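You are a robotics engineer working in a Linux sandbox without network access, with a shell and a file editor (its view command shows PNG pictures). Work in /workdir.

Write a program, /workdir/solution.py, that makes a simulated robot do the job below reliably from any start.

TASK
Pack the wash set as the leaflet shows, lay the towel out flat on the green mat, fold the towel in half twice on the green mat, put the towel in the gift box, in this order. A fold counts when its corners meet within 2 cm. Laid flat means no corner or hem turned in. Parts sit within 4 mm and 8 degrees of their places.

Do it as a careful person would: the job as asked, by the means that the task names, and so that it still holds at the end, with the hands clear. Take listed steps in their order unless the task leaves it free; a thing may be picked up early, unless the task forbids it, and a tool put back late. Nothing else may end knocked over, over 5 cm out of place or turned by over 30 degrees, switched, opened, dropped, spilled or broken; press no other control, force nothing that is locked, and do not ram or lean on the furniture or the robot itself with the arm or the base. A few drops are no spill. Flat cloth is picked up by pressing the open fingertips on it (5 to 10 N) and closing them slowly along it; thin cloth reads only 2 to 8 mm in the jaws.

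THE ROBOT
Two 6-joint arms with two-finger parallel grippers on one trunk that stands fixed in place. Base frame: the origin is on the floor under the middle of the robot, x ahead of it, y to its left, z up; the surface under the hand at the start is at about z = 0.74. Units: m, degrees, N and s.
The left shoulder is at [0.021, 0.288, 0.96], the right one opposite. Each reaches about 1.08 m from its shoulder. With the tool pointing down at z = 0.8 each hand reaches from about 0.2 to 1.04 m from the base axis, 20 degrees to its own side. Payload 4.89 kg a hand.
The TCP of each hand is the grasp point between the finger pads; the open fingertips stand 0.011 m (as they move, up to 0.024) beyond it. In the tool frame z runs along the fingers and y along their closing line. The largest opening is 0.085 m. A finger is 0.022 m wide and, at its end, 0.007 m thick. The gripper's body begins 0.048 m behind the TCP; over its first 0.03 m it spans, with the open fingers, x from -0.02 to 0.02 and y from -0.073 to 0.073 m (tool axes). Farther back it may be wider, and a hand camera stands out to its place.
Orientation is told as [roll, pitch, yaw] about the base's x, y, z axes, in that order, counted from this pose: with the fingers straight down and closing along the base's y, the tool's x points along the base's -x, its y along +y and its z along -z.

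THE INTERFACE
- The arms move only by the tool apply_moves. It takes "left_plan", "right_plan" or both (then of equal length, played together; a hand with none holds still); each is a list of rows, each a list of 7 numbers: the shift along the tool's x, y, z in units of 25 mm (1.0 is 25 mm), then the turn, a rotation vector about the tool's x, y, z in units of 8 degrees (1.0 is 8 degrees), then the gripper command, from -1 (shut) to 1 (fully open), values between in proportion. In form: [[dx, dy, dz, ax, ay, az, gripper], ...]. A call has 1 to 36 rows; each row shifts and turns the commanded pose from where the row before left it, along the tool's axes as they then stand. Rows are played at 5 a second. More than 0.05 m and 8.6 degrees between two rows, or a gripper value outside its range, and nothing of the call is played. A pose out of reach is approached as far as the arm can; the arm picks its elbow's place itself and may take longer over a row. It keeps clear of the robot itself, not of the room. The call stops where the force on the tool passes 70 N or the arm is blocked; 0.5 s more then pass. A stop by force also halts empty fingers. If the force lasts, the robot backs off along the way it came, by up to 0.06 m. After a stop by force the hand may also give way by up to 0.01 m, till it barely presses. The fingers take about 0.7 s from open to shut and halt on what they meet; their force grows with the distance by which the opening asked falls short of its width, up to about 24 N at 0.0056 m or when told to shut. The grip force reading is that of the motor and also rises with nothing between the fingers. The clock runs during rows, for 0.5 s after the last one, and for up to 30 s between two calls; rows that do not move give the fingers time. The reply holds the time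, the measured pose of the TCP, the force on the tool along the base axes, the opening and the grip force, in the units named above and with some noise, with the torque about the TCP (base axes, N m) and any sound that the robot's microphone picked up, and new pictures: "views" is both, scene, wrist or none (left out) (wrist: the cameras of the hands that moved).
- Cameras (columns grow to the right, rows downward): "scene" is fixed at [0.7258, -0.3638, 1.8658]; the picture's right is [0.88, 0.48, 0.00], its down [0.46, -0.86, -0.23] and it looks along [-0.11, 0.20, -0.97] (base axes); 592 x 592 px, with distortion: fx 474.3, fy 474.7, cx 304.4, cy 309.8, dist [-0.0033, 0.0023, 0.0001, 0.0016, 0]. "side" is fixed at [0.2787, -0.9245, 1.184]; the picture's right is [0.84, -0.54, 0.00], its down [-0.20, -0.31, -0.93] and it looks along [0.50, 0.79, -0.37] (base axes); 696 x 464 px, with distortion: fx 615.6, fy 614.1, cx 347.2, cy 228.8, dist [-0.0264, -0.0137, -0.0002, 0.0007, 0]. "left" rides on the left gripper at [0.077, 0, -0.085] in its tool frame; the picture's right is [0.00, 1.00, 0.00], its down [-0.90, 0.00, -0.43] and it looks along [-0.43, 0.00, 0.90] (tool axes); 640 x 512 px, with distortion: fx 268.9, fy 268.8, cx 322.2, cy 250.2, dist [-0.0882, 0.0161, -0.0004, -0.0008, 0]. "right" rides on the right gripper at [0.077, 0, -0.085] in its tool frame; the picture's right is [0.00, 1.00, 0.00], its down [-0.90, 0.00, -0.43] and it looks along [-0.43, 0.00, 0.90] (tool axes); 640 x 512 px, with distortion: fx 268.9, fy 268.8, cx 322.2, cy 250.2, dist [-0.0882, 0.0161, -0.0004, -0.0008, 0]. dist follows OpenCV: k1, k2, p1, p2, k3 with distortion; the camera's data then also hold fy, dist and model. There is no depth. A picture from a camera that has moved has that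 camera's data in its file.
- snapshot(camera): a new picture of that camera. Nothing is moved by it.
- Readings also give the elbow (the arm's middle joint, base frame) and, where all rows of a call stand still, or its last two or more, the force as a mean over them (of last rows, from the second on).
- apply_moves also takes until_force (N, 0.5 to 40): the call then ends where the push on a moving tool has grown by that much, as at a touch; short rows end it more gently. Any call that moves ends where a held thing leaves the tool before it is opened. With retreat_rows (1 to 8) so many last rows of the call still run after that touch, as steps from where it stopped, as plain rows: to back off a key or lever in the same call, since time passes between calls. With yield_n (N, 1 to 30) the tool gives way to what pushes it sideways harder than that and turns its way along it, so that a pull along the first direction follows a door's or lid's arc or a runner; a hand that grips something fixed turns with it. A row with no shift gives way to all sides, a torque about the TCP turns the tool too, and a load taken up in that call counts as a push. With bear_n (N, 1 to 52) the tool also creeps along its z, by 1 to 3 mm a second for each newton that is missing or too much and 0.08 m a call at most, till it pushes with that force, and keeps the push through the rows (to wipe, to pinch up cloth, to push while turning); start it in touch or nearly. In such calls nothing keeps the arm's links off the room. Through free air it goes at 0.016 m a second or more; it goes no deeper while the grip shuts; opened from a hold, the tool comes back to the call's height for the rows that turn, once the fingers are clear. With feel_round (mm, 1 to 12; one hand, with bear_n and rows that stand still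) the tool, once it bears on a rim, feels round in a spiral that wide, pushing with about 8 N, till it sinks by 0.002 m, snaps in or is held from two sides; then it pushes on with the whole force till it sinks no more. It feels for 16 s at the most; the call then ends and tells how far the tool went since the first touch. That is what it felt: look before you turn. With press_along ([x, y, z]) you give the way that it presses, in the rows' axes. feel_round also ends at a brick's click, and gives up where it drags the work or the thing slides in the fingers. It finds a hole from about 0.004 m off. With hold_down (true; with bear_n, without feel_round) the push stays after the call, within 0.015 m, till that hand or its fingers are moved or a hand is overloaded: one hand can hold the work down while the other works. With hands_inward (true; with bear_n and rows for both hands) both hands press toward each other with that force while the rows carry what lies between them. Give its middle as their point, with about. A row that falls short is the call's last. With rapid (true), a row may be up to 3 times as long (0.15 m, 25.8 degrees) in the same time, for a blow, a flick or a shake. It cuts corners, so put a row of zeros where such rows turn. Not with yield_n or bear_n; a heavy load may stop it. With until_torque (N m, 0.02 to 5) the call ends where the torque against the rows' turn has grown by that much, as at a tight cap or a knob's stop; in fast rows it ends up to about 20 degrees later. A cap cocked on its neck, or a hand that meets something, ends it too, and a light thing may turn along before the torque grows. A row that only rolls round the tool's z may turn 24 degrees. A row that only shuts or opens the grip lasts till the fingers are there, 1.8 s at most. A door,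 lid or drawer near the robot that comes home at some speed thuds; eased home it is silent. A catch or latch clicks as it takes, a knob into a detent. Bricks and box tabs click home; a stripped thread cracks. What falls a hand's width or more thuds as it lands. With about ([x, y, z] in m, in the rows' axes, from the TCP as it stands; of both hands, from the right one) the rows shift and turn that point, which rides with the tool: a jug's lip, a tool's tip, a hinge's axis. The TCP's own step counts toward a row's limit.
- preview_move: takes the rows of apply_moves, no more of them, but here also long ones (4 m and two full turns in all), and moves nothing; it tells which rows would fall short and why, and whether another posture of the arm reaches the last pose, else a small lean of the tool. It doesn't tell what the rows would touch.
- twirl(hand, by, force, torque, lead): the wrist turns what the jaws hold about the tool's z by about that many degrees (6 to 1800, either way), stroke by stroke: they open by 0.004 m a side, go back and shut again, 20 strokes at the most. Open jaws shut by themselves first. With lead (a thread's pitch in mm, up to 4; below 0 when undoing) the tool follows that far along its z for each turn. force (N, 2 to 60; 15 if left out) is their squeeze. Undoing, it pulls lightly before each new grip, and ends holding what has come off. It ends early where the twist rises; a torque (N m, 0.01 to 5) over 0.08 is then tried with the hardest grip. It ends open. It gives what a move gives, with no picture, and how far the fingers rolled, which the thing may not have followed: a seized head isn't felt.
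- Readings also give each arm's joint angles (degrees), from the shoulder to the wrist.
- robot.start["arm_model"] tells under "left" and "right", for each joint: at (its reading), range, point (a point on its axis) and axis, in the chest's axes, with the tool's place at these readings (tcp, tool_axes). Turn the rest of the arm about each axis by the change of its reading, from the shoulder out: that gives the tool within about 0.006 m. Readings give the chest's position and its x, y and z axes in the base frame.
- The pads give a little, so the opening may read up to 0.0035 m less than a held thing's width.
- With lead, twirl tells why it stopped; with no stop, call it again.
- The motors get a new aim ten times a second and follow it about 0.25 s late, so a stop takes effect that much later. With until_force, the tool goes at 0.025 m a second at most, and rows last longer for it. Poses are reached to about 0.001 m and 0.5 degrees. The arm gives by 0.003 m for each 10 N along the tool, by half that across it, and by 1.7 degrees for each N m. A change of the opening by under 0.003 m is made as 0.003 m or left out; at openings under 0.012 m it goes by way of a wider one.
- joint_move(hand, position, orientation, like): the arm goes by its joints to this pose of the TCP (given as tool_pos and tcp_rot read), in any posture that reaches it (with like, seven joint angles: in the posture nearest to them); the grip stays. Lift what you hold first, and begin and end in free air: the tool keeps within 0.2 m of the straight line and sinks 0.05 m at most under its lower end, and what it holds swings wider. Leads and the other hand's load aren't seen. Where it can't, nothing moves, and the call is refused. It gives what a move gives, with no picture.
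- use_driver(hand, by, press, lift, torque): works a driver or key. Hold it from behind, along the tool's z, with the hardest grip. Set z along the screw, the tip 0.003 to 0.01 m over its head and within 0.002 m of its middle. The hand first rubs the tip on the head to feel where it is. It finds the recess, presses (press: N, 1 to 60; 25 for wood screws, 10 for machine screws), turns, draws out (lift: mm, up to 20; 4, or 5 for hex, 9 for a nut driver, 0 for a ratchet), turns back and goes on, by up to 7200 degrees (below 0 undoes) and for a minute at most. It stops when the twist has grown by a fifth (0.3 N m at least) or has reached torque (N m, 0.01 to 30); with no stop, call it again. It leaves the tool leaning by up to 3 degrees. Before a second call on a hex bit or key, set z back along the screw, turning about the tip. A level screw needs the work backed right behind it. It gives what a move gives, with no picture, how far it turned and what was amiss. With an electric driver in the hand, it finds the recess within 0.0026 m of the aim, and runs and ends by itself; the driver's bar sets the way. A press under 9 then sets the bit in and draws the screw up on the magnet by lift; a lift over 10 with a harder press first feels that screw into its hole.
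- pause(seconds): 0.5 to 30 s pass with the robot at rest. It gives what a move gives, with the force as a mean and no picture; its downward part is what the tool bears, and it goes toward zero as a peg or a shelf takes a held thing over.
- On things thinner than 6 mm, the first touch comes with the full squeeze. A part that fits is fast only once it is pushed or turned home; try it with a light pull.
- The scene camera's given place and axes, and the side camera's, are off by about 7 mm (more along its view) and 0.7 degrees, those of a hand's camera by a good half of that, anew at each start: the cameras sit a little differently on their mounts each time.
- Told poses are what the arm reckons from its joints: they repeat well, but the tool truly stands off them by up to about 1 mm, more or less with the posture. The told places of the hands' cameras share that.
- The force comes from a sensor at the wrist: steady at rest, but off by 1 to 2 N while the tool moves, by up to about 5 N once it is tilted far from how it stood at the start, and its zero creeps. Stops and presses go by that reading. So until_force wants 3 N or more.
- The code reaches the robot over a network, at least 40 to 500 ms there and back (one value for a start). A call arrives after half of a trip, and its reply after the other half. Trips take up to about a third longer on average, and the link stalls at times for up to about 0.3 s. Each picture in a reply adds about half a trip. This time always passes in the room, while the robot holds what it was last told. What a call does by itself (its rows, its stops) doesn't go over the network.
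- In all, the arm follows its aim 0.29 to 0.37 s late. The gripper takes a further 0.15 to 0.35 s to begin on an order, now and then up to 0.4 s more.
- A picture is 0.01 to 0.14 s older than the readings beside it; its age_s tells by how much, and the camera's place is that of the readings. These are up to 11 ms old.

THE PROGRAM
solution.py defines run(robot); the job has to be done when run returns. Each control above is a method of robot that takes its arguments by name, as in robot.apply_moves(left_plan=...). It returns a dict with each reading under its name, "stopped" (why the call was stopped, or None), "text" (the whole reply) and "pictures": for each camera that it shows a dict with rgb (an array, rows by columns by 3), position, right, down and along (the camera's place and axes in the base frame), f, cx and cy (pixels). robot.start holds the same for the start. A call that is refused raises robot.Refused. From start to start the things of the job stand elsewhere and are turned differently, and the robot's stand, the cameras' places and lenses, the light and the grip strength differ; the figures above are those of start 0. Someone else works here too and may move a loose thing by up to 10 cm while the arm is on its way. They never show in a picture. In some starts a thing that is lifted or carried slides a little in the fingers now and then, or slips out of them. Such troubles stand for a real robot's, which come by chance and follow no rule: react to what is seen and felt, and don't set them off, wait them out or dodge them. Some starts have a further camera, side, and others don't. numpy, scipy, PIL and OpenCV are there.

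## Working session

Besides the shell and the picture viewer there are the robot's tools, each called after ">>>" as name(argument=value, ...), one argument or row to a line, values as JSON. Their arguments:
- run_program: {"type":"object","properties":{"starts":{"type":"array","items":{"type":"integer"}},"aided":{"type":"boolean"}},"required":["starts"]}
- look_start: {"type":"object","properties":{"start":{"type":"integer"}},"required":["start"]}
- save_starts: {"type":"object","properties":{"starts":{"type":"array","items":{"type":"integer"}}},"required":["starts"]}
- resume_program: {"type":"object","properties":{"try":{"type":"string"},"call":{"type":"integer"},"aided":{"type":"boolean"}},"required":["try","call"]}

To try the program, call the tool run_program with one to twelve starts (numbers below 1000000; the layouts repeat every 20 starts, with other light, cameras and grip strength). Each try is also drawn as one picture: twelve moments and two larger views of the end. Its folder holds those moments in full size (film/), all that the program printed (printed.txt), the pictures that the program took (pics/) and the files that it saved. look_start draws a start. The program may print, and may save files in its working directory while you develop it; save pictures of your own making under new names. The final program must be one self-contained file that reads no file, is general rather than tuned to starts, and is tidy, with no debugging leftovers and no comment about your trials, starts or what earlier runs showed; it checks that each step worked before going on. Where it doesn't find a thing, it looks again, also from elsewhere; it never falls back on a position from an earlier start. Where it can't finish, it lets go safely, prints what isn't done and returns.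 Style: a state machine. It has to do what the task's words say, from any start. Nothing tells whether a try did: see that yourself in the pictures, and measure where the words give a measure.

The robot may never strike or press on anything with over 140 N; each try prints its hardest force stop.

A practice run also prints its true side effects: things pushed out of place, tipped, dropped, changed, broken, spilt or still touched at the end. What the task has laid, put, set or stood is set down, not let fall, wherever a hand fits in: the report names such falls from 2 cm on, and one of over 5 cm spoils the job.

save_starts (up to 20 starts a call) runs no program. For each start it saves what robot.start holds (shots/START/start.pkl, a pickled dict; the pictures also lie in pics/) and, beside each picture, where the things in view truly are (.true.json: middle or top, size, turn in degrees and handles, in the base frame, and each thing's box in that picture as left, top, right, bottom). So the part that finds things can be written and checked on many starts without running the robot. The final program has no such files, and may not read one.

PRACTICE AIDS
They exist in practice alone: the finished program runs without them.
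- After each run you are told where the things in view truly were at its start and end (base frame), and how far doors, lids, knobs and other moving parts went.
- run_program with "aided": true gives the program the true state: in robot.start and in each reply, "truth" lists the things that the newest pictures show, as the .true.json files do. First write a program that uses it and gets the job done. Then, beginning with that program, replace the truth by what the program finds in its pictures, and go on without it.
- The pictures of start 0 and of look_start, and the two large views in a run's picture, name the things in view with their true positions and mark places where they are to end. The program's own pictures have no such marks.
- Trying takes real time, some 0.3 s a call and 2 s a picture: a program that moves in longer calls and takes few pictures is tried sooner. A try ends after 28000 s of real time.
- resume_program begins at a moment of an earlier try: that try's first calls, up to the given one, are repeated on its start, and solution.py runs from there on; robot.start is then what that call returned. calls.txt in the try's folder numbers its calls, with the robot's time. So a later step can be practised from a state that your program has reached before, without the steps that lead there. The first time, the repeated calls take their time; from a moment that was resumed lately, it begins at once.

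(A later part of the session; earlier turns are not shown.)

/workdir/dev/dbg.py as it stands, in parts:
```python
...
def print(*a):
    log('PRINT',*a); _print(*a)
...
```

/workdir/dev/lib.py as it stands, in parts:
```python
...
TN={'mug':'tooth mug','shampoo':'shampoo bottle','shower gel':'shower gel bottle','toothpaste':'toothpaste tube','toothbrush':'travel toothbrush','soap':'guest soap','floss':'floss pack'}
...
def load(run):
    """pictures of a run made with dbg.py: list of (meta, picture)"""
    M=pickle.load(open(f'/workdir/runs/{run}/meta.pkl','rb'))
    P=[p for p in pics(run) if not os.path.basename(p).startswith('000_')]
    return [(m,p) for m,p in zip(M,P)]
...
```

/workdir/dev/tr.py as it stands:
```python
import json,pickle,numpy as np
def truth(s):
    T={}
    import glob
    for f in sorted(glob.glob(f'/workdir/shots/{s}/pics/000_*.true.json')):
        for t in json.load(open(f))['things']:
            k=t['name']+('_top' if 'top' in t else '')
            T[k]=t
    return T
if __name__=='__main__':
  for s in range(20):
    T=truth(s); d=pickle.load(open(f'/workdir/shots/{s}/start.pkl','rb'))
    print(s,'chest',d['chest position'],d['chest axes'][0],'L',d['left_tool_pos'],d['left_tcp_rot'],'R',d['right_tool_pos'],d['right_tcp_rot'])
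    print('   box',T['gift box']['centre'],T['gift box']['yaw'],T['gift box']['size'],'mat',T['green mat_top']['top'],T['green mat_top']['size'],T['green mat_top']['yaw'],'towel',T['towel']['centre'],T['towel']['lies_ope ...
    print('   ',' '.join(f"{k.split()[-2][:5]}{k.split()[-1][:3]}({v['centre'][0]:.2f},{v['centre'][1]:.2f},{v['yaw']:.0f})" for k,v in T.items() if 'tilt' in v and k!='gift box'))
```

```bash
cd /workdir/dev; cat > tl.py <<'E'
from lib import *
r=sys.argv[1]; last={}
for i,(m,p) in enumerate(load(r)):
    for n in sys.argv[2:]:
        t=m['truth'].get(TN.get(n,n))
        if t and (n not in last or np.linalg.norm(np.subtract(t['centre'],last[n]))>.002): print(i+1,m['tag'],'|',n,t['centre'],t['yaw']); last[n]=t['centre']
E
python3 tl.py 020_start9 toothpaste 'gift box'; awk '/STATE approach toothpaste/{f=1} f&&n++<42' ../runs/020_start9/log.txt | grep -v "look\|fit_mark\|track_box" | sed 's/stopped in row.*changed by.*/TOUCH/; s/ t=[0-9.\/]*//; s/gf=[0-9.]* //' | cut -c1-170; echo; awk 'NR>235 && NR<345' ../runs/020_start10/log.txt | awk '/plan_grasp/{f=1} f' | grep -v "STATE\|look\|fit_mark\|track_box" | awk '/\[insert\]/{k++; if(k>4 && k%16!=0) next} 1' | sed 's/stopped in row.*changed by.*/TOUCH/; s/ t=[0-9.\/]*//; s/gf=.* //' | cut -c1-150
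```

```text
1 calibrate None | toothpaste [0.636, -0.259, 0.793] 7.0
1 calibrate None | gift box [0.825, -0.33, 0.76] -90.0
21 carry toothpaste | toothpaste [0.758, -0.39, 0.921] -89.0
22 carry toothpaste | toothpaste [0.817, -0.391, 0.859] -89.0
23 check_seat toothpaste | toothpaste [0.818, -0.411, 0.81] -90.0
34 survey shower gel | toothpaste [0.844, -0.417, 0.775] -168.0
34 survey shower gel | gift box [0.825, -0.317, 0.76] -90.0
STATE approach toothpaste
    plan_grasp Grasp(width=0.009, height=0.082, tilt=0, pick_yaw=np.float64(7.4661634157956485), put_yaw=np.float64(-89.87464307911284))
  [approach] r p=[0.6368, -0.2576, 0.8997] r=[-0.1, 0.0, 7.4] F=[-0.4, -0.3, -0.2] gap=0.02 
    refine blue [-0.0172, -0.0463, 0.0] 0.215
    confirm True
    refine teal [-0.5031, 0.5817, 0.0] 0.3305
    refine purple [-0.503, -0.0013, 0.0] 0.4396
    refine yellow [-0.3243, 0.6238, 0.0] 0.3714
STATE take toothpaste
    plan_grasp Grasp(width=0.009, height=0.082, tilt=0, pick_yaw=np.float64(8.325895043889375), put_yaw=np.float64(-89.87464307911284))
  [seize] r p=[0.6366, -0.2572, 0.8998] r=[-0.1, 0.0, 8.3] F=[-0.3, 0.1, 0.0] gap=0.02 
  [seize] r p=[0.6361, -0.2583, 0.8459] r=[-0.1, 0.0, 8.3] F=[0.0, 0.0, 0.1] gap=0.02 
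  [seize] r p=[0.6361, -0.2583, 0.8459] r=[-0.1, 0.0, 8.3] F=[-0.1, 0.0, 0.2] gap=0.0092 
    seize True
STATE carry toothpaste
  [carry] r p=[0.6355, -0.2583, 0.9741] r=[-0.1, 0.0, 8.3] F=[-0.3, 0.0, -0.9] gap=0.0092 
  [carry] r p=[0.7578, -0.3899, 0.9737] r=[0.3, 0.0, -89.9] F=[-0.6, 0.2, -0.4] gap=0.0092 
  [carry] r p=[0.8173, -0.3902, 0.9112] r=[-0.1, -0.2, -89.8] F=[-0.3, 0.1, -0.4] gap=0.0092 
    held [-0.3, 0.3, -0.0] [0.7, -0.7, -0.8] 0.44558373
    held [1.9, -0.1, -6.2] [-0.1, -4.8, 0.2] 0.4998949
STATE insert toothpaste
  [insert] r p=[0.8172, -0.3983, 0.8859] r=[0.1, 4.7, -90.2] F=[-0.2, -0.3, 0.1] gap=0.0092 
  [insert] r p=[0.8174, -0.3981, 0.8703] r=[0.2, 4.7, -90.2] F=[0.0, -0.3, 0.9] gap=0.0092 TOUCH
STATE set_down toothpaste
  [set_down] r p=[0.818, -0.3986, 0.8706] r=[0.1, 4.8, -90.2] F=[0.2, 0.1, 0.3] gap=0.0092 TOUCH
  [set_down] r p=[0.8176, -0.3978, 0.8704] r=[0.1, 4.8, -90.2] F=[-0.3, -0.1, -0.1] gap=0.017 
  [set_down] r p=[0.8173, -0.3978, 0.8871] r=[0.1, 4.8, -90.2] F=[-0.1, -0.1, -0.4] gap=0.017 
STATE check_seat toothpaste
    refine blue [-0.093, -2.1244, 0.0] 0.1464
  [check_seat] r p=[0.7774, -0.3986, 0.9003] r=[0.2, 4.8, -90.2] F=[-0.3, -0.5, 0.1] gap=0.017 
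STATE choose_item toothpaste
STATE approach toothbrush
    plan_grasp Grasp(width=0.016, height=0.085, tilt=0, pick_yaw=np.float64(73.15267407869831), put_yaw=np.float64(90.17606172756405))
  [approach] r p=[0.6643, -0.3437, 0.9008] r=[0.3, -0.2, 73.4] F=[0.1, -0.4, 0.2] gap=0.0259 

    plan_grasp Grasp(width=0.036, height=0.082, tilt=0, pick_yaw=np.float64(-84.61829554539098), put_yaw=np.float64(0.06177649921670536))
  [approach] r p=[0.5659, -0.4578, 0.9004] r=[0.0, 0.1, -85.0] F=[0.2, -0.1, -1.4] gap=0.0467 
    refine blue [-0.6569, -0.672, 0.0] 0.3229
    confirm True
    refine orange [-0.5925, -0.6328, 0.0] 0.3113
    refine teal [-0.2543, -0.578, 0.0] 0.0956
    refine yellow [-0.4111, -0.7093, 0.0] 0.3711
    plan_grasp Grasp(width=0.036, height=0.082, tilt=0, pick_yaw=np.float64(-84.18248012311841), put_yaw=np.float64(0.06177649921673378))
  [seize] r p=[0.566, -0.4583, 0.8994] r=[0.0, 0.0, -84.4] F=[0.3, 0.5, -0.8] gap=0.0467 
  [seize] r p=[0.5652, -0.4579, 0.8449] r=[0.0, 0.0, -84.4] F=[0.7, 0.6, -0.7] gap=0.0467 
  [seize] r p=[0.5652, -0.4578, 0.8452] r=[0.1, 0.0, -83.9] F=[0.2, 0.3, -0.7] gap=0.0365 
    seize True
  [carry] r p=[0.565, -0.4585, 0.9723] r=[0.0, 0.1, -83.9] F=[0.1, 0.9, -1.9] gap=0.0365 
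  [carry] r p=[0.6581, -0.4405, 0.9728] r=[0.1, -0.3, 0.0] F=[-0.1, 0.5, -1.8] gap=0.0365 
  [carry] r p=[0.7189, -0.4403, 0.9103] r=[0.1, 0.1, -0.1] F=[0.2, 0.1, -1.9] gap=0.0365 
    held [0.8, -3.6, -0.0] [-1.3, -0.4, 0.3] 0.48060545
    held [0.6, -2.4, -4.5] [1.5, -0.2, 0.4] 0.49659646
  [insert] r p=[0.7144, -0.4418, 0.8793] r=[0.1, 0.1, -0.1] F=[0.0, 0.1, -1.5] gap=0.0365 
  [insert] r p=[0.7146, -0.4416, 0.8709] r=[0.0, 0.1, -0.1] F=[0.7, -0.1, -0.6] gap=0.0365 TOUCH
  [insert] r p=[0.7155, -0.4415, 0.8744] r=[0.1, 0.2, -0.1] F=[0.3, 0.1, -2.1] gap=0.0365 
  [insert] r p=[0.7157, -0.4414, 0.8711] r=[0.0, 0.1, -0.1] F=[0.7, 0.5, -0.5] gap=0.0365 TOUCH
  [insert] r p=[0.7168, -0.4414, 0.8708] r=[0.0, 0.1, -0.1] F=[0.8, 0.0, -0.1] gap=0.0365 TOUCH
  [insert] r p=[0.7162, -0.4426, 0.8709] r=[0.0, 0.0, -0.1] F=[1.1, -0.2, -0.4] gap=0.0365 TOUCH
  [insert] r p=[0.7164, -0.4383, 0.8709] r=[0.1, 0.1, -0.1] F=[0.5, -0.4, -0.3] gap=0.0365 TOUCH
  [insert] r p=[0.7135, -0.4439, 0.8708] r=[0.1, 0.0, -0.1] F=[1.3, 0.5, -0.4] gap=0.0365 TOUCH
  [put_back] r p=[0.5642, -0.4554, 0.8653] r=[0.1, 0.2, -83.6] F=[0.6, 0.3, -1.9] gap=0.036 
```

```bash
cd /workdir; wc -l src/*; cat src/a_core.py src/b_marks.py
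```

```text
  293 src/a_core.py
  132 src/b_marks.py
  168 src/c_items.py
  180 src/d_see.py
  116 src/e_cloth.py
  361 src/f_pack.py
  476 src/g_towel.py
 1726 total
"""Pack the wash set, lay the towel flat, fold it twice and put it in the gift box.

Lengths are in metres and angles in degrees, in the robot's base frame. A pose is a pair of a
position and a rotation matrix; a pose on the table is an array (x, y, yaw).
"""
import itertools
import math
from dataclasses import dataclass

import cv2
import numpy as np
from scipy.ndimage import distance_transform_edt, gaussian_filter1d, map_coordinates, maximum_filter1d
from scipy.optimize import least_squares, minimize
from scipy.spatial.transform import Rotation

TABLE = 0.74
UP = np.array([0.0, 0.0, 1.0])
HANDS = ('left', 'right')
SIDE = {'left': 1, 'right': -1}
SHOULDER = {hand: np.array([0.06, 0.42 * SIDE[hand], 0.96]) for hand in HANDS}
OPEN = 0.085


class Failed(Exception):
    """A step of the job cannot be finished."""


# ---------------------------------------------------------------- geometry

def unit(v):
    return np.asarray(v, float) / np.linalg.norm(v)


def wrap(angle, period=360.0):
    return (angle + period / 2) % period - period / 2


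def heading(v):
    return math.degrees(math.atan2(v[1], v[0]))


def direction(angle):
    return np.array([math.cos(math.radians(angle)), math.sin(math.radians(angle))])


def left_of(v):
    return np.array([-v[1], v[0]])


def at_height(xy, z):
    xy = np.asarray(xy, float)[..., :2]
    return np.concatenate([xy, np.broadcast_to(z, xy.shape[:-1])[..., None]], axis=-1)


def turn(axis, angle):
    return Rotation.from_rotvec(np.asarray(axis, float) * angle, degrees=True).as_matrix()


def rotation_vector(R):
    return Rotation.from_matrix(R).as_rotvec(degrees=True)


def compose(outer, inner):
    return outer[0] + outer[1] @ inner[0], outer[1] @ inner[1]


def inverse(pose):
    return -pose[0] @ pose[1], pose[1].T


def to_base(place, points):
    """Base coordinates of points that are given relative to a pose on the table."""
    u = direction(place[2])
    return np.asarray(points) @ np.array([u, left_of(u)]) + place[:2]


def to_local(place, points):
    u = direction(place[2])
    return (np.asarray(points)[..., :2] - place[:2]) @ np.array([u, left_of(u)]).T


def orientation(rpy):
    return Rotation.from_euler('xyz', rpy, degrees=True).as_matrix() @ np.diag([-1.0, 1.0, -1.0])


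def tool(yaw=0.0, tilt=0.0):
    """Fingers down; a positive tilt points them away from the camera's side."""
    return orientation([0.0, -tilt, yaw])


def tip_reach(width):
    """How far the fingertips stand beyond the TCP at this opening."""
    return math.sqrt(0.0575 ** 2 - (width / 2 - 0.0057) ** 2) - 0.033


def tcp_for(tip, R, width):
    return np.asarray(tip, float) - R[:, 2] * tip_reach(width)


def finger_points(width):
    """Points on the outside of both fingers and their linkage, from the tips, in tool axes."""
    w = width / 2
    profile = ((0.0, 0.011, w + 0.007), (0.014, 0.011, w + 0.008), (0.028, 0.011, w + 0.01),
               (0.037, 0.014, w + 0.017), (0.046, 0.02, w + 0.031), (0.06, 0.02, max(w + 0.031, 0.045)),
               (0.085, 0.02, max(w + 0.031, 0.064)))
    return np.array([(x, side * y, -back) for back, half, outer in profile for side in (-1, 1)
                     for x in (-half, 0, half) for y in (outer, (outer + w) / 2, w + 1e-4)])


def finger_hulls(pose, width):
    points = finger_points(width)
    back = -points[:, 2]
    clouds = [points[(points[:, 1] * side > 0) & (back > near) & (back < far)]
              for side in (-1, 1) for near, far in ((-1, 0.03), (0.02, 0.04), (0.03, 0.07), (0.05, 1))]
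    return [pose[0] + (cloud + UP * tip_reach(width)) @ pose[1].T for cloud in clouds + [points[back > 0.07]]]


def within_reach(hand, tcp, R, limit=0.803):
    """Whether upper arm and forearm span the way to this pose without being fully stretched."""
    side = SIDE[hand]
    wrist = np.asarray(tcp) - 0.242 * R[:, 2] - SHOULDER[hand]
    azimuth = heading(wrist) + side * math.degrees(math.asin(min(1.0, 0.134 / np.hypot(*wrist[:2]))))
    across = at_height(left_of(direction(azimuth)), 0.0)
    return np.linalg.norm(wrist - 0.1 * unit(np.cross(R[:, 2], across)) + side * 0.134 * across) < limit


# ---------------------------------------------------------------- cameras

class View:
    """A picture with its camera; `mount` corrects the told place (shift, turn; camera axes)."""

    def __init__(self, picture, mount=np.zeros(6)):
        self.picture = picture
        self.rgb = picture['rgb']
        self.hidden = np.zeros(self.rgb.shape[:2], np.uint8)
        told = np.array([picture['right'], picture['down'], picture['along']], float).T
        self.position = np.array(picture['position']) + told @ mount[:3]
        self.axes = told @ Rotation.from_rotvec(mount[3:]).as_matrix()
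        self.focal = np.array([picture['f'], picture.get('fy', picture['f'])])
        self.centre = np.array([picture['cx'], picture['cy']])
        self.dist = np.array(picture.get('dist', [0.0] * 5), float)

    def remounted(self, mount):
        view = View(self.picture, mount)
        view.hidden = self.hidden
        return view

    def silhouette(self, clouds, grow):
        """Where in the picture the convex hulls of these clouds of points are."""
        mask = np.zeros_like(self.hidden)
        for cloud in clouds:
            pixels = np.clip(self.project(cloud), -2000, 2000)
            cv2.fillConvexPoly(mask, cv2.convexHull(np.round(pixels).astype(np.int32)), 1)
        return cv2.dilate(mask, np.ones((2 * grow + 1,) * 2, np.uint8))

    def hide(self, clouds, grow):
        self.hidden = self.hidden | self.silhouette(clouds, grow)

    def distort(self, xy):
        k1, k2, p1, p2, k3 = self.dist
        x, y = xy[..., 0], xy[..., 1]
        r2 = np.minimum(x * x + y * y, 4.0)
        gain = 1 + r2 * (k1 + r2 * (k2 + r2 * k3))
        return np.stack([x * gain + 2 * p1 * x * y + p2 * (r2 + 2 * x * x),
                         y * gain + 2 * p2 * x * y + p1 * (r2 + 2 * y * y)], axis=-1)

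    def project(self, points):
        local = (points - self.position) @ self.axes
        return self.distort(local[..., :2] / np.maximum(local[..., 2:], 1e-4)) * self.focal + self.centre

    def on_plane(self, pixels, z):
        """Where the rays through these pixels meet the level plane at height z."""
        seen = (np.asarray(pixels, float) - self.centre) / self.focal
        xy = seen
        for _ in range(10):
            xy = xy + seen - self.distort(xy)
        rays = at_height(xy, 1.0) @ self.axes.T
        return self.position[:2] + rays[..., :2] * (z - self.position[2]) / rays[..., 2:]

    def shows(self, pixels):
        """Which of these pixels lie in the picture with nothing known in front of them."""
        inside = ((pixels > 2) & (pixels < np.array(self.rgb.shape[1::-1]) - 3)).all(axis=-1)
        return inside & (self.sample(self.hidden, pixels) == 0)

    def sample(self, image, pixels):
        """The image's values at an array of pixels, zero outside the picture."""
        grid = pixels.astype(np.float32).reshape(-1, pixels.shape[-2], 2)
        values = cv2.remap(image, grid, None, cv2.INTER_LINEAR)
        return values.reshape(pixels.shape[:-1] + image.shape[2:])

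    def plan(self, image, grid, z):
        """The image as seen from straight above, on a grid of (x, y) at height z."""
        return self.sample(image, self.project(at_height(grid, z)))


def grid_round(centre, half, cell):
    xs, ys = (c + np.arange(-round(h / cell), round(h / cell) + 1) * cell for c, h in zip(centre, half))
    return np.stack(np.meshgrid(xs, ys, indexing='ij'), axis=-1)


# ---------------------------------------------------------------- arms

def step(left=None, right=None, speed=0.2, rows=1):
    """One leg of a move. Each hand takes (position, rotation, opening); None keeps a value."""
    return {'left': left, 'right': right, 'speed': speed, 'rows': rows}


def grip_command(width):
    return float(np.clip(2 * width / OPEN - 1, -1, 1))


def steadied(asked, measured):
    """The best guess of the commanded pose; an arm that has arrived stands a little off it."""
    shift, spin = measured[0] - asked[0], rotation_vector(asked[1].T @ measured[1])
    if np.linalg.norm(shift) > 0.0018 or np.linalg.norm(spin) > 0.8:
        return measured
    return asked[0] + 0.3 * shift, asked[1] @ turn(spin, 0.3)


class Arms:
    """Moves the hands through poses in the base frame and keeps the newest readings."""

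    def __init__(self, robot):
        self.robot = robot
        self.reading = robot.start
        self.aim = {hand: self.pose(hand) for hand in HANDS}
        self.opening = {hand: OPEN for hand in HANDS}
        self.mount = {camera: np.zeros(6) for camera in (*HANDS, 'scene')}

    def pose(self, hand):
        return np.array(self.reading[hand + '_tool_pos']), orientation(self.reading[hand + '_tcp_rot'])

    def gap(self, hand):
        return self.reading[hand + '_finger_gap']

    def arrived(self, targets, slack=0.006):
        """Whether the hands stand at these targets; a call ends unannounced at a row that is out of reach."""
        return all(np.linalg.norm(self.pose(hand)[0] - target[0]) < slack for hand, target in targets.items())

    def look(self, camera):
        view = View(self.robot.snapshot(camera=camera)['pictures'][camera], self.mount[camera])
        if camera in HANDS:
            view.hide(finger_hulls(self.pose(camera), self.gap(camera)), 3)
        return view

    def play(self, plans, **options):
        """Plays rows; True if they ran to their end."""
        for first in range(0, len(next(iter(plans.values()))), 36):
            rows = {hand + '_plan': np.array(plan[first:first + 36]).tolist() for hand, plan in plans.items()}
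            self.reading = self.robot.apply_moves(**rows, **options)
            if self.reading['stopped']:
                break
        self.aim.update({hand: self.pose(hand) for hand in plans})
        return not self.reading['stopped']

    def move(self, *steps, **options):
        hands = [hand for hand in HANDS if any(leg[hand] for leg in steps)]
        now = {hand: (*self.aim[hand], self.opening[hand]) for hand in hands}
        plans = {hand: [] for hand in hands}
        for leg in steps:
            goal = {hand: [old if new is None else new for old, new in zip(now[hand], leg[hand] or now[hand])]
                    for hand in hands}
            shift = {hand: np.asarray(goal[hand][0], float) - now[hand][0] for hand in hands}
            spin = {hand: rotation_vector(now[hand][1].T @ goal[hand][1]) for hand in hands}
            count = math.ceil(max([leg['rows']] + [np.linalg.norm(v) * 5 / leg['speed'] for v in shift.values()]
                                  + [np.linalg.norm(v) / 8.4 for v in spin.values()]))
            for hand in hands:
                widths = np.linspace(now[hand][2], goal[hand][2], count + 1)[1:]
                for i, width in enumerate(widths):
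                    R = now[hand][1] @ turn(spin[hand], i / count)
                    plans[hand].append([*(R.T @ shift[hand] / count / 0.025), *(spin[hand] / count / 8),
                                        grip_command(width)])
            now = goal
        finished = self.play(plans, **options)
        for hand in hands:
            p, R, self.opening[hand] = now[hand]
            self.aim[hand] = steadied((np.asarray(p, float), R), self.pose(hand))
        return finished

    def go(self, hand, *targets, speed=0.2, **options):
        return self.move(*[step(**{hand: target}, speed=speed) for target in targets], **options)

    def shift(self, hand, *shifts, **options):
        return self.go(hand, *[(p, None, None) for p in self.aim[hand][0] + np.cumsum(shifts, axis=0)], **options)

    def rise(self, hand, z, speed=0.15):
        if self.aim[hand][0][2] < z:
            self.go(hand, (at_height(self.aim[hand][0], z), None, None), speed=speed)

    def grip(self, hand, width):
        return self.move(step(**{hand: (None, None, width)}), step(**{hand: (None, None, width)}, rows=2))


# ---------------------------------------------------------------- box, mat and camera mounts

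BOX_HALF = np.array([0.11, 0.17])
BOX_FLOOR = TABLE + 0.004
BOX_RIM = TABLE + 0.04
INSERT_TOP = TABLE + 0.026
MAT_HALF = np.array([0.185, 0.19])
MAT_TOP = TABLE + 0.002

# The leaflet's plan from above: each pocket's middle in the box, and its radius or half sides.
POCKETS = {
    'mug': ((0.068, -0.078), (0.0262,)),
    'shampoo': ((0.068, -0.142), (0.01655,)),
    'toothpaste': ((-0.008, -0.061), (0.01305,)),
    'toothbrush': ((-0.008, -0.102), (0.0086, 0.0106)),
    'shower gel': ((-0.008, -0.144), (0.01655,)),
    'soap': ((-0.074, -0.076), (0.0123, 0.0263)),
    'floss': ((-0.074, -0.139), (0.0093, 0.0193)),
}


def rim(centre, half, count):
    """Points on a circle or a rectangle, with their outward normals."""
    if len(half) == 1:
        normals = np.array([direction(360 * i / count) for i in range(count)])
        return centre + normals * half[0], normals
    normals = np.repeat([[1.0, 0.0], [0.0, 1.0], [-1.0, 0.0], [0.0, -1.0]], count // 4, axis=0)
    along = np.tile(np.linspace(-0.75, 0.75, count // 4), 4)[:, None]
    return centre + (normals + along * normals[:, ::-1]) * half, normals


def within(points, centre, half):
    if len(half) == 1:
        return np.linalg.norm(points - centre, axis=-1) < half[0]
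    return (abs(points - centre) < half).all(axis=-1)


def redness(rgb):
    rgb = rgb.astype(np.float32)
    return rgb[..., 0] - rgb[..., 1]


def lightness(rgb):
    return rgb.astype(np.float32).mean(axis=-1)


def box_colours(points):
    picture = np.empty(points.shape[:-1] + (3,), np.float32)
    picture[:] = (140, 105, 65)
    picture[within(points, (0, 0), BOX_HALF)] = (25, 75, 80)
    picture[within(points, (0, -0.1045), (0.106, 0.0615))] = (170, 160, 140)
    for pocket in POCKETS.values():
        picture[within(points, *pocket)] = (40, 60, 60)
    return picture


def mat_colours(points):
    return np.where(within(points, (0, 0), MAT_HALF)[..., None], (45, 100, 70), (140, 105, 65)).astype(np.float32)


@dataclass
class Mark:
    """A flat thing of known outline; `contrast` rises along the outline's normals."""
    height: float
    half: np.ndarray
    colours: callable
    contrast: callable
    points: np.ndarray
    normals: np.ndarray


def insert_mark(names):
    points, normals = zip(*[rim(*POCKETS[name], 28) for name in names])
    return Mark(INSERT_TOP, BOX_HALF, box_colours, lightness, np.vstack(points), np.vstack(normals))


MAT = Mark(MAT_TOP, MAT_HALF, mat_colours, redness, *rim((0, 0), MAT_HALF, 120))
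BOX = Mark(BOX_RIM, BOX_HALF, box_colours, redness, *rim((0, 0), BOX_HALF, 120))


def search_mark(view, mark, centre=(0.8, -0.05), half=(0.45, 0.8), cell=0.003):
    """The rough pose of a mark in one picture, and how well it matches there (up to 1)."""
    grid = grid_round(centre, half, cell)
    above = view.plan(view.rgb, grid, mark.height).astype(np.float32)
    patch = grid_round((0, 0), mark.half + 0.015, cell)
    best = (None, -1.0)
    for yaw in range(-24, 25, 2):
        match = cv2.matchTemplate(above, mark.colours(to_local(np.array([0, 0, yaw]), patch)), cv2.TM_CCOEFF_NORMED)
        _, score, _, (col, row) = cv2.minMaxLoc(match)
        if score > best[1]:
            best = (np.array([*(grid[row, col] - patch[0, 0]), yaw]), score)
    return best


def find_edges(view, mark, place, reach):
    """Pixels at which the mark's outline is seen, and which of its points they belong to."""
    offsets = np.linspace(-reach, reach, 41)
    lines = to_base(place, mark.points[:, None] + mark.normals[:, None] * offsets[:, None])
    pixels = view.project(at_height(lines, mark.height))
    profile = map_coordinates(mark.contrast(view.rgb), [pixels[..., 1], pixels[..., 0]], order=3)
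    slope = gaussian_filter1d(profile, 0.0006 / (offsets[1] - offsets[0]), axis=1, order=1, mode='nearest')
    peak = slope.argmax(axis=1)
    good = view.shows(pixels).all(axis=1) & (peak > 1) & (peak < 39) & (profile[:, -1] > profile[:, 0] + 12)
    return pixels[good, peak[good]], good


def fit_mark(views, mark, place, reaches, calibrate=False):
    """Fits the mark's pose, and if asked the camera's mount, to the outline in these views.

    Returns pose, mount and the share of the outline in sight that agrees with them.
    """
    def seen(x):
        return [view.remounted(x[3:] / 1000) for view in views] if calibrate else views

    def pose(x):
        return place + x[:3] * (0.001, 0.001, 0.3)

    def misfit(x):
        gaps = [((to_local(pose(x), view.on_plane(pixels, mark.height)) - mark.points[good])
                 * mark.normals[good]).sum(axis=1) for view, (pixels, good) in zip(seen(x), edges)]
        return np.concatenate([1000 * np.concatenate(gaps), (0.02, 0.02, 0.02 if calibrate else 0.2) * x[:3], 0.1 * x[3:]])

    x = np.zeros(9 if calibrate else 3)
    for reach in reaches:
        edges = [find_edges(view, mark, pose(x), reach) for view in seen(x)]
        x = least_squares(misfit, x, loss='cauchy', f_scale=150 * reach).x
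    agreeing = (abs(misfit(x)[:-len(x)]) < 300 * reaches[-1]).sum()
    outline = at_height(to_base(pose(x), mark.points), mark.height)
    in_sight = sum(view.shows(view.project(outline)[None]).sum() for view in seen(x))
    return pose(x), x[3:] / 1000, agreeing / max(in_sight, 8)
```

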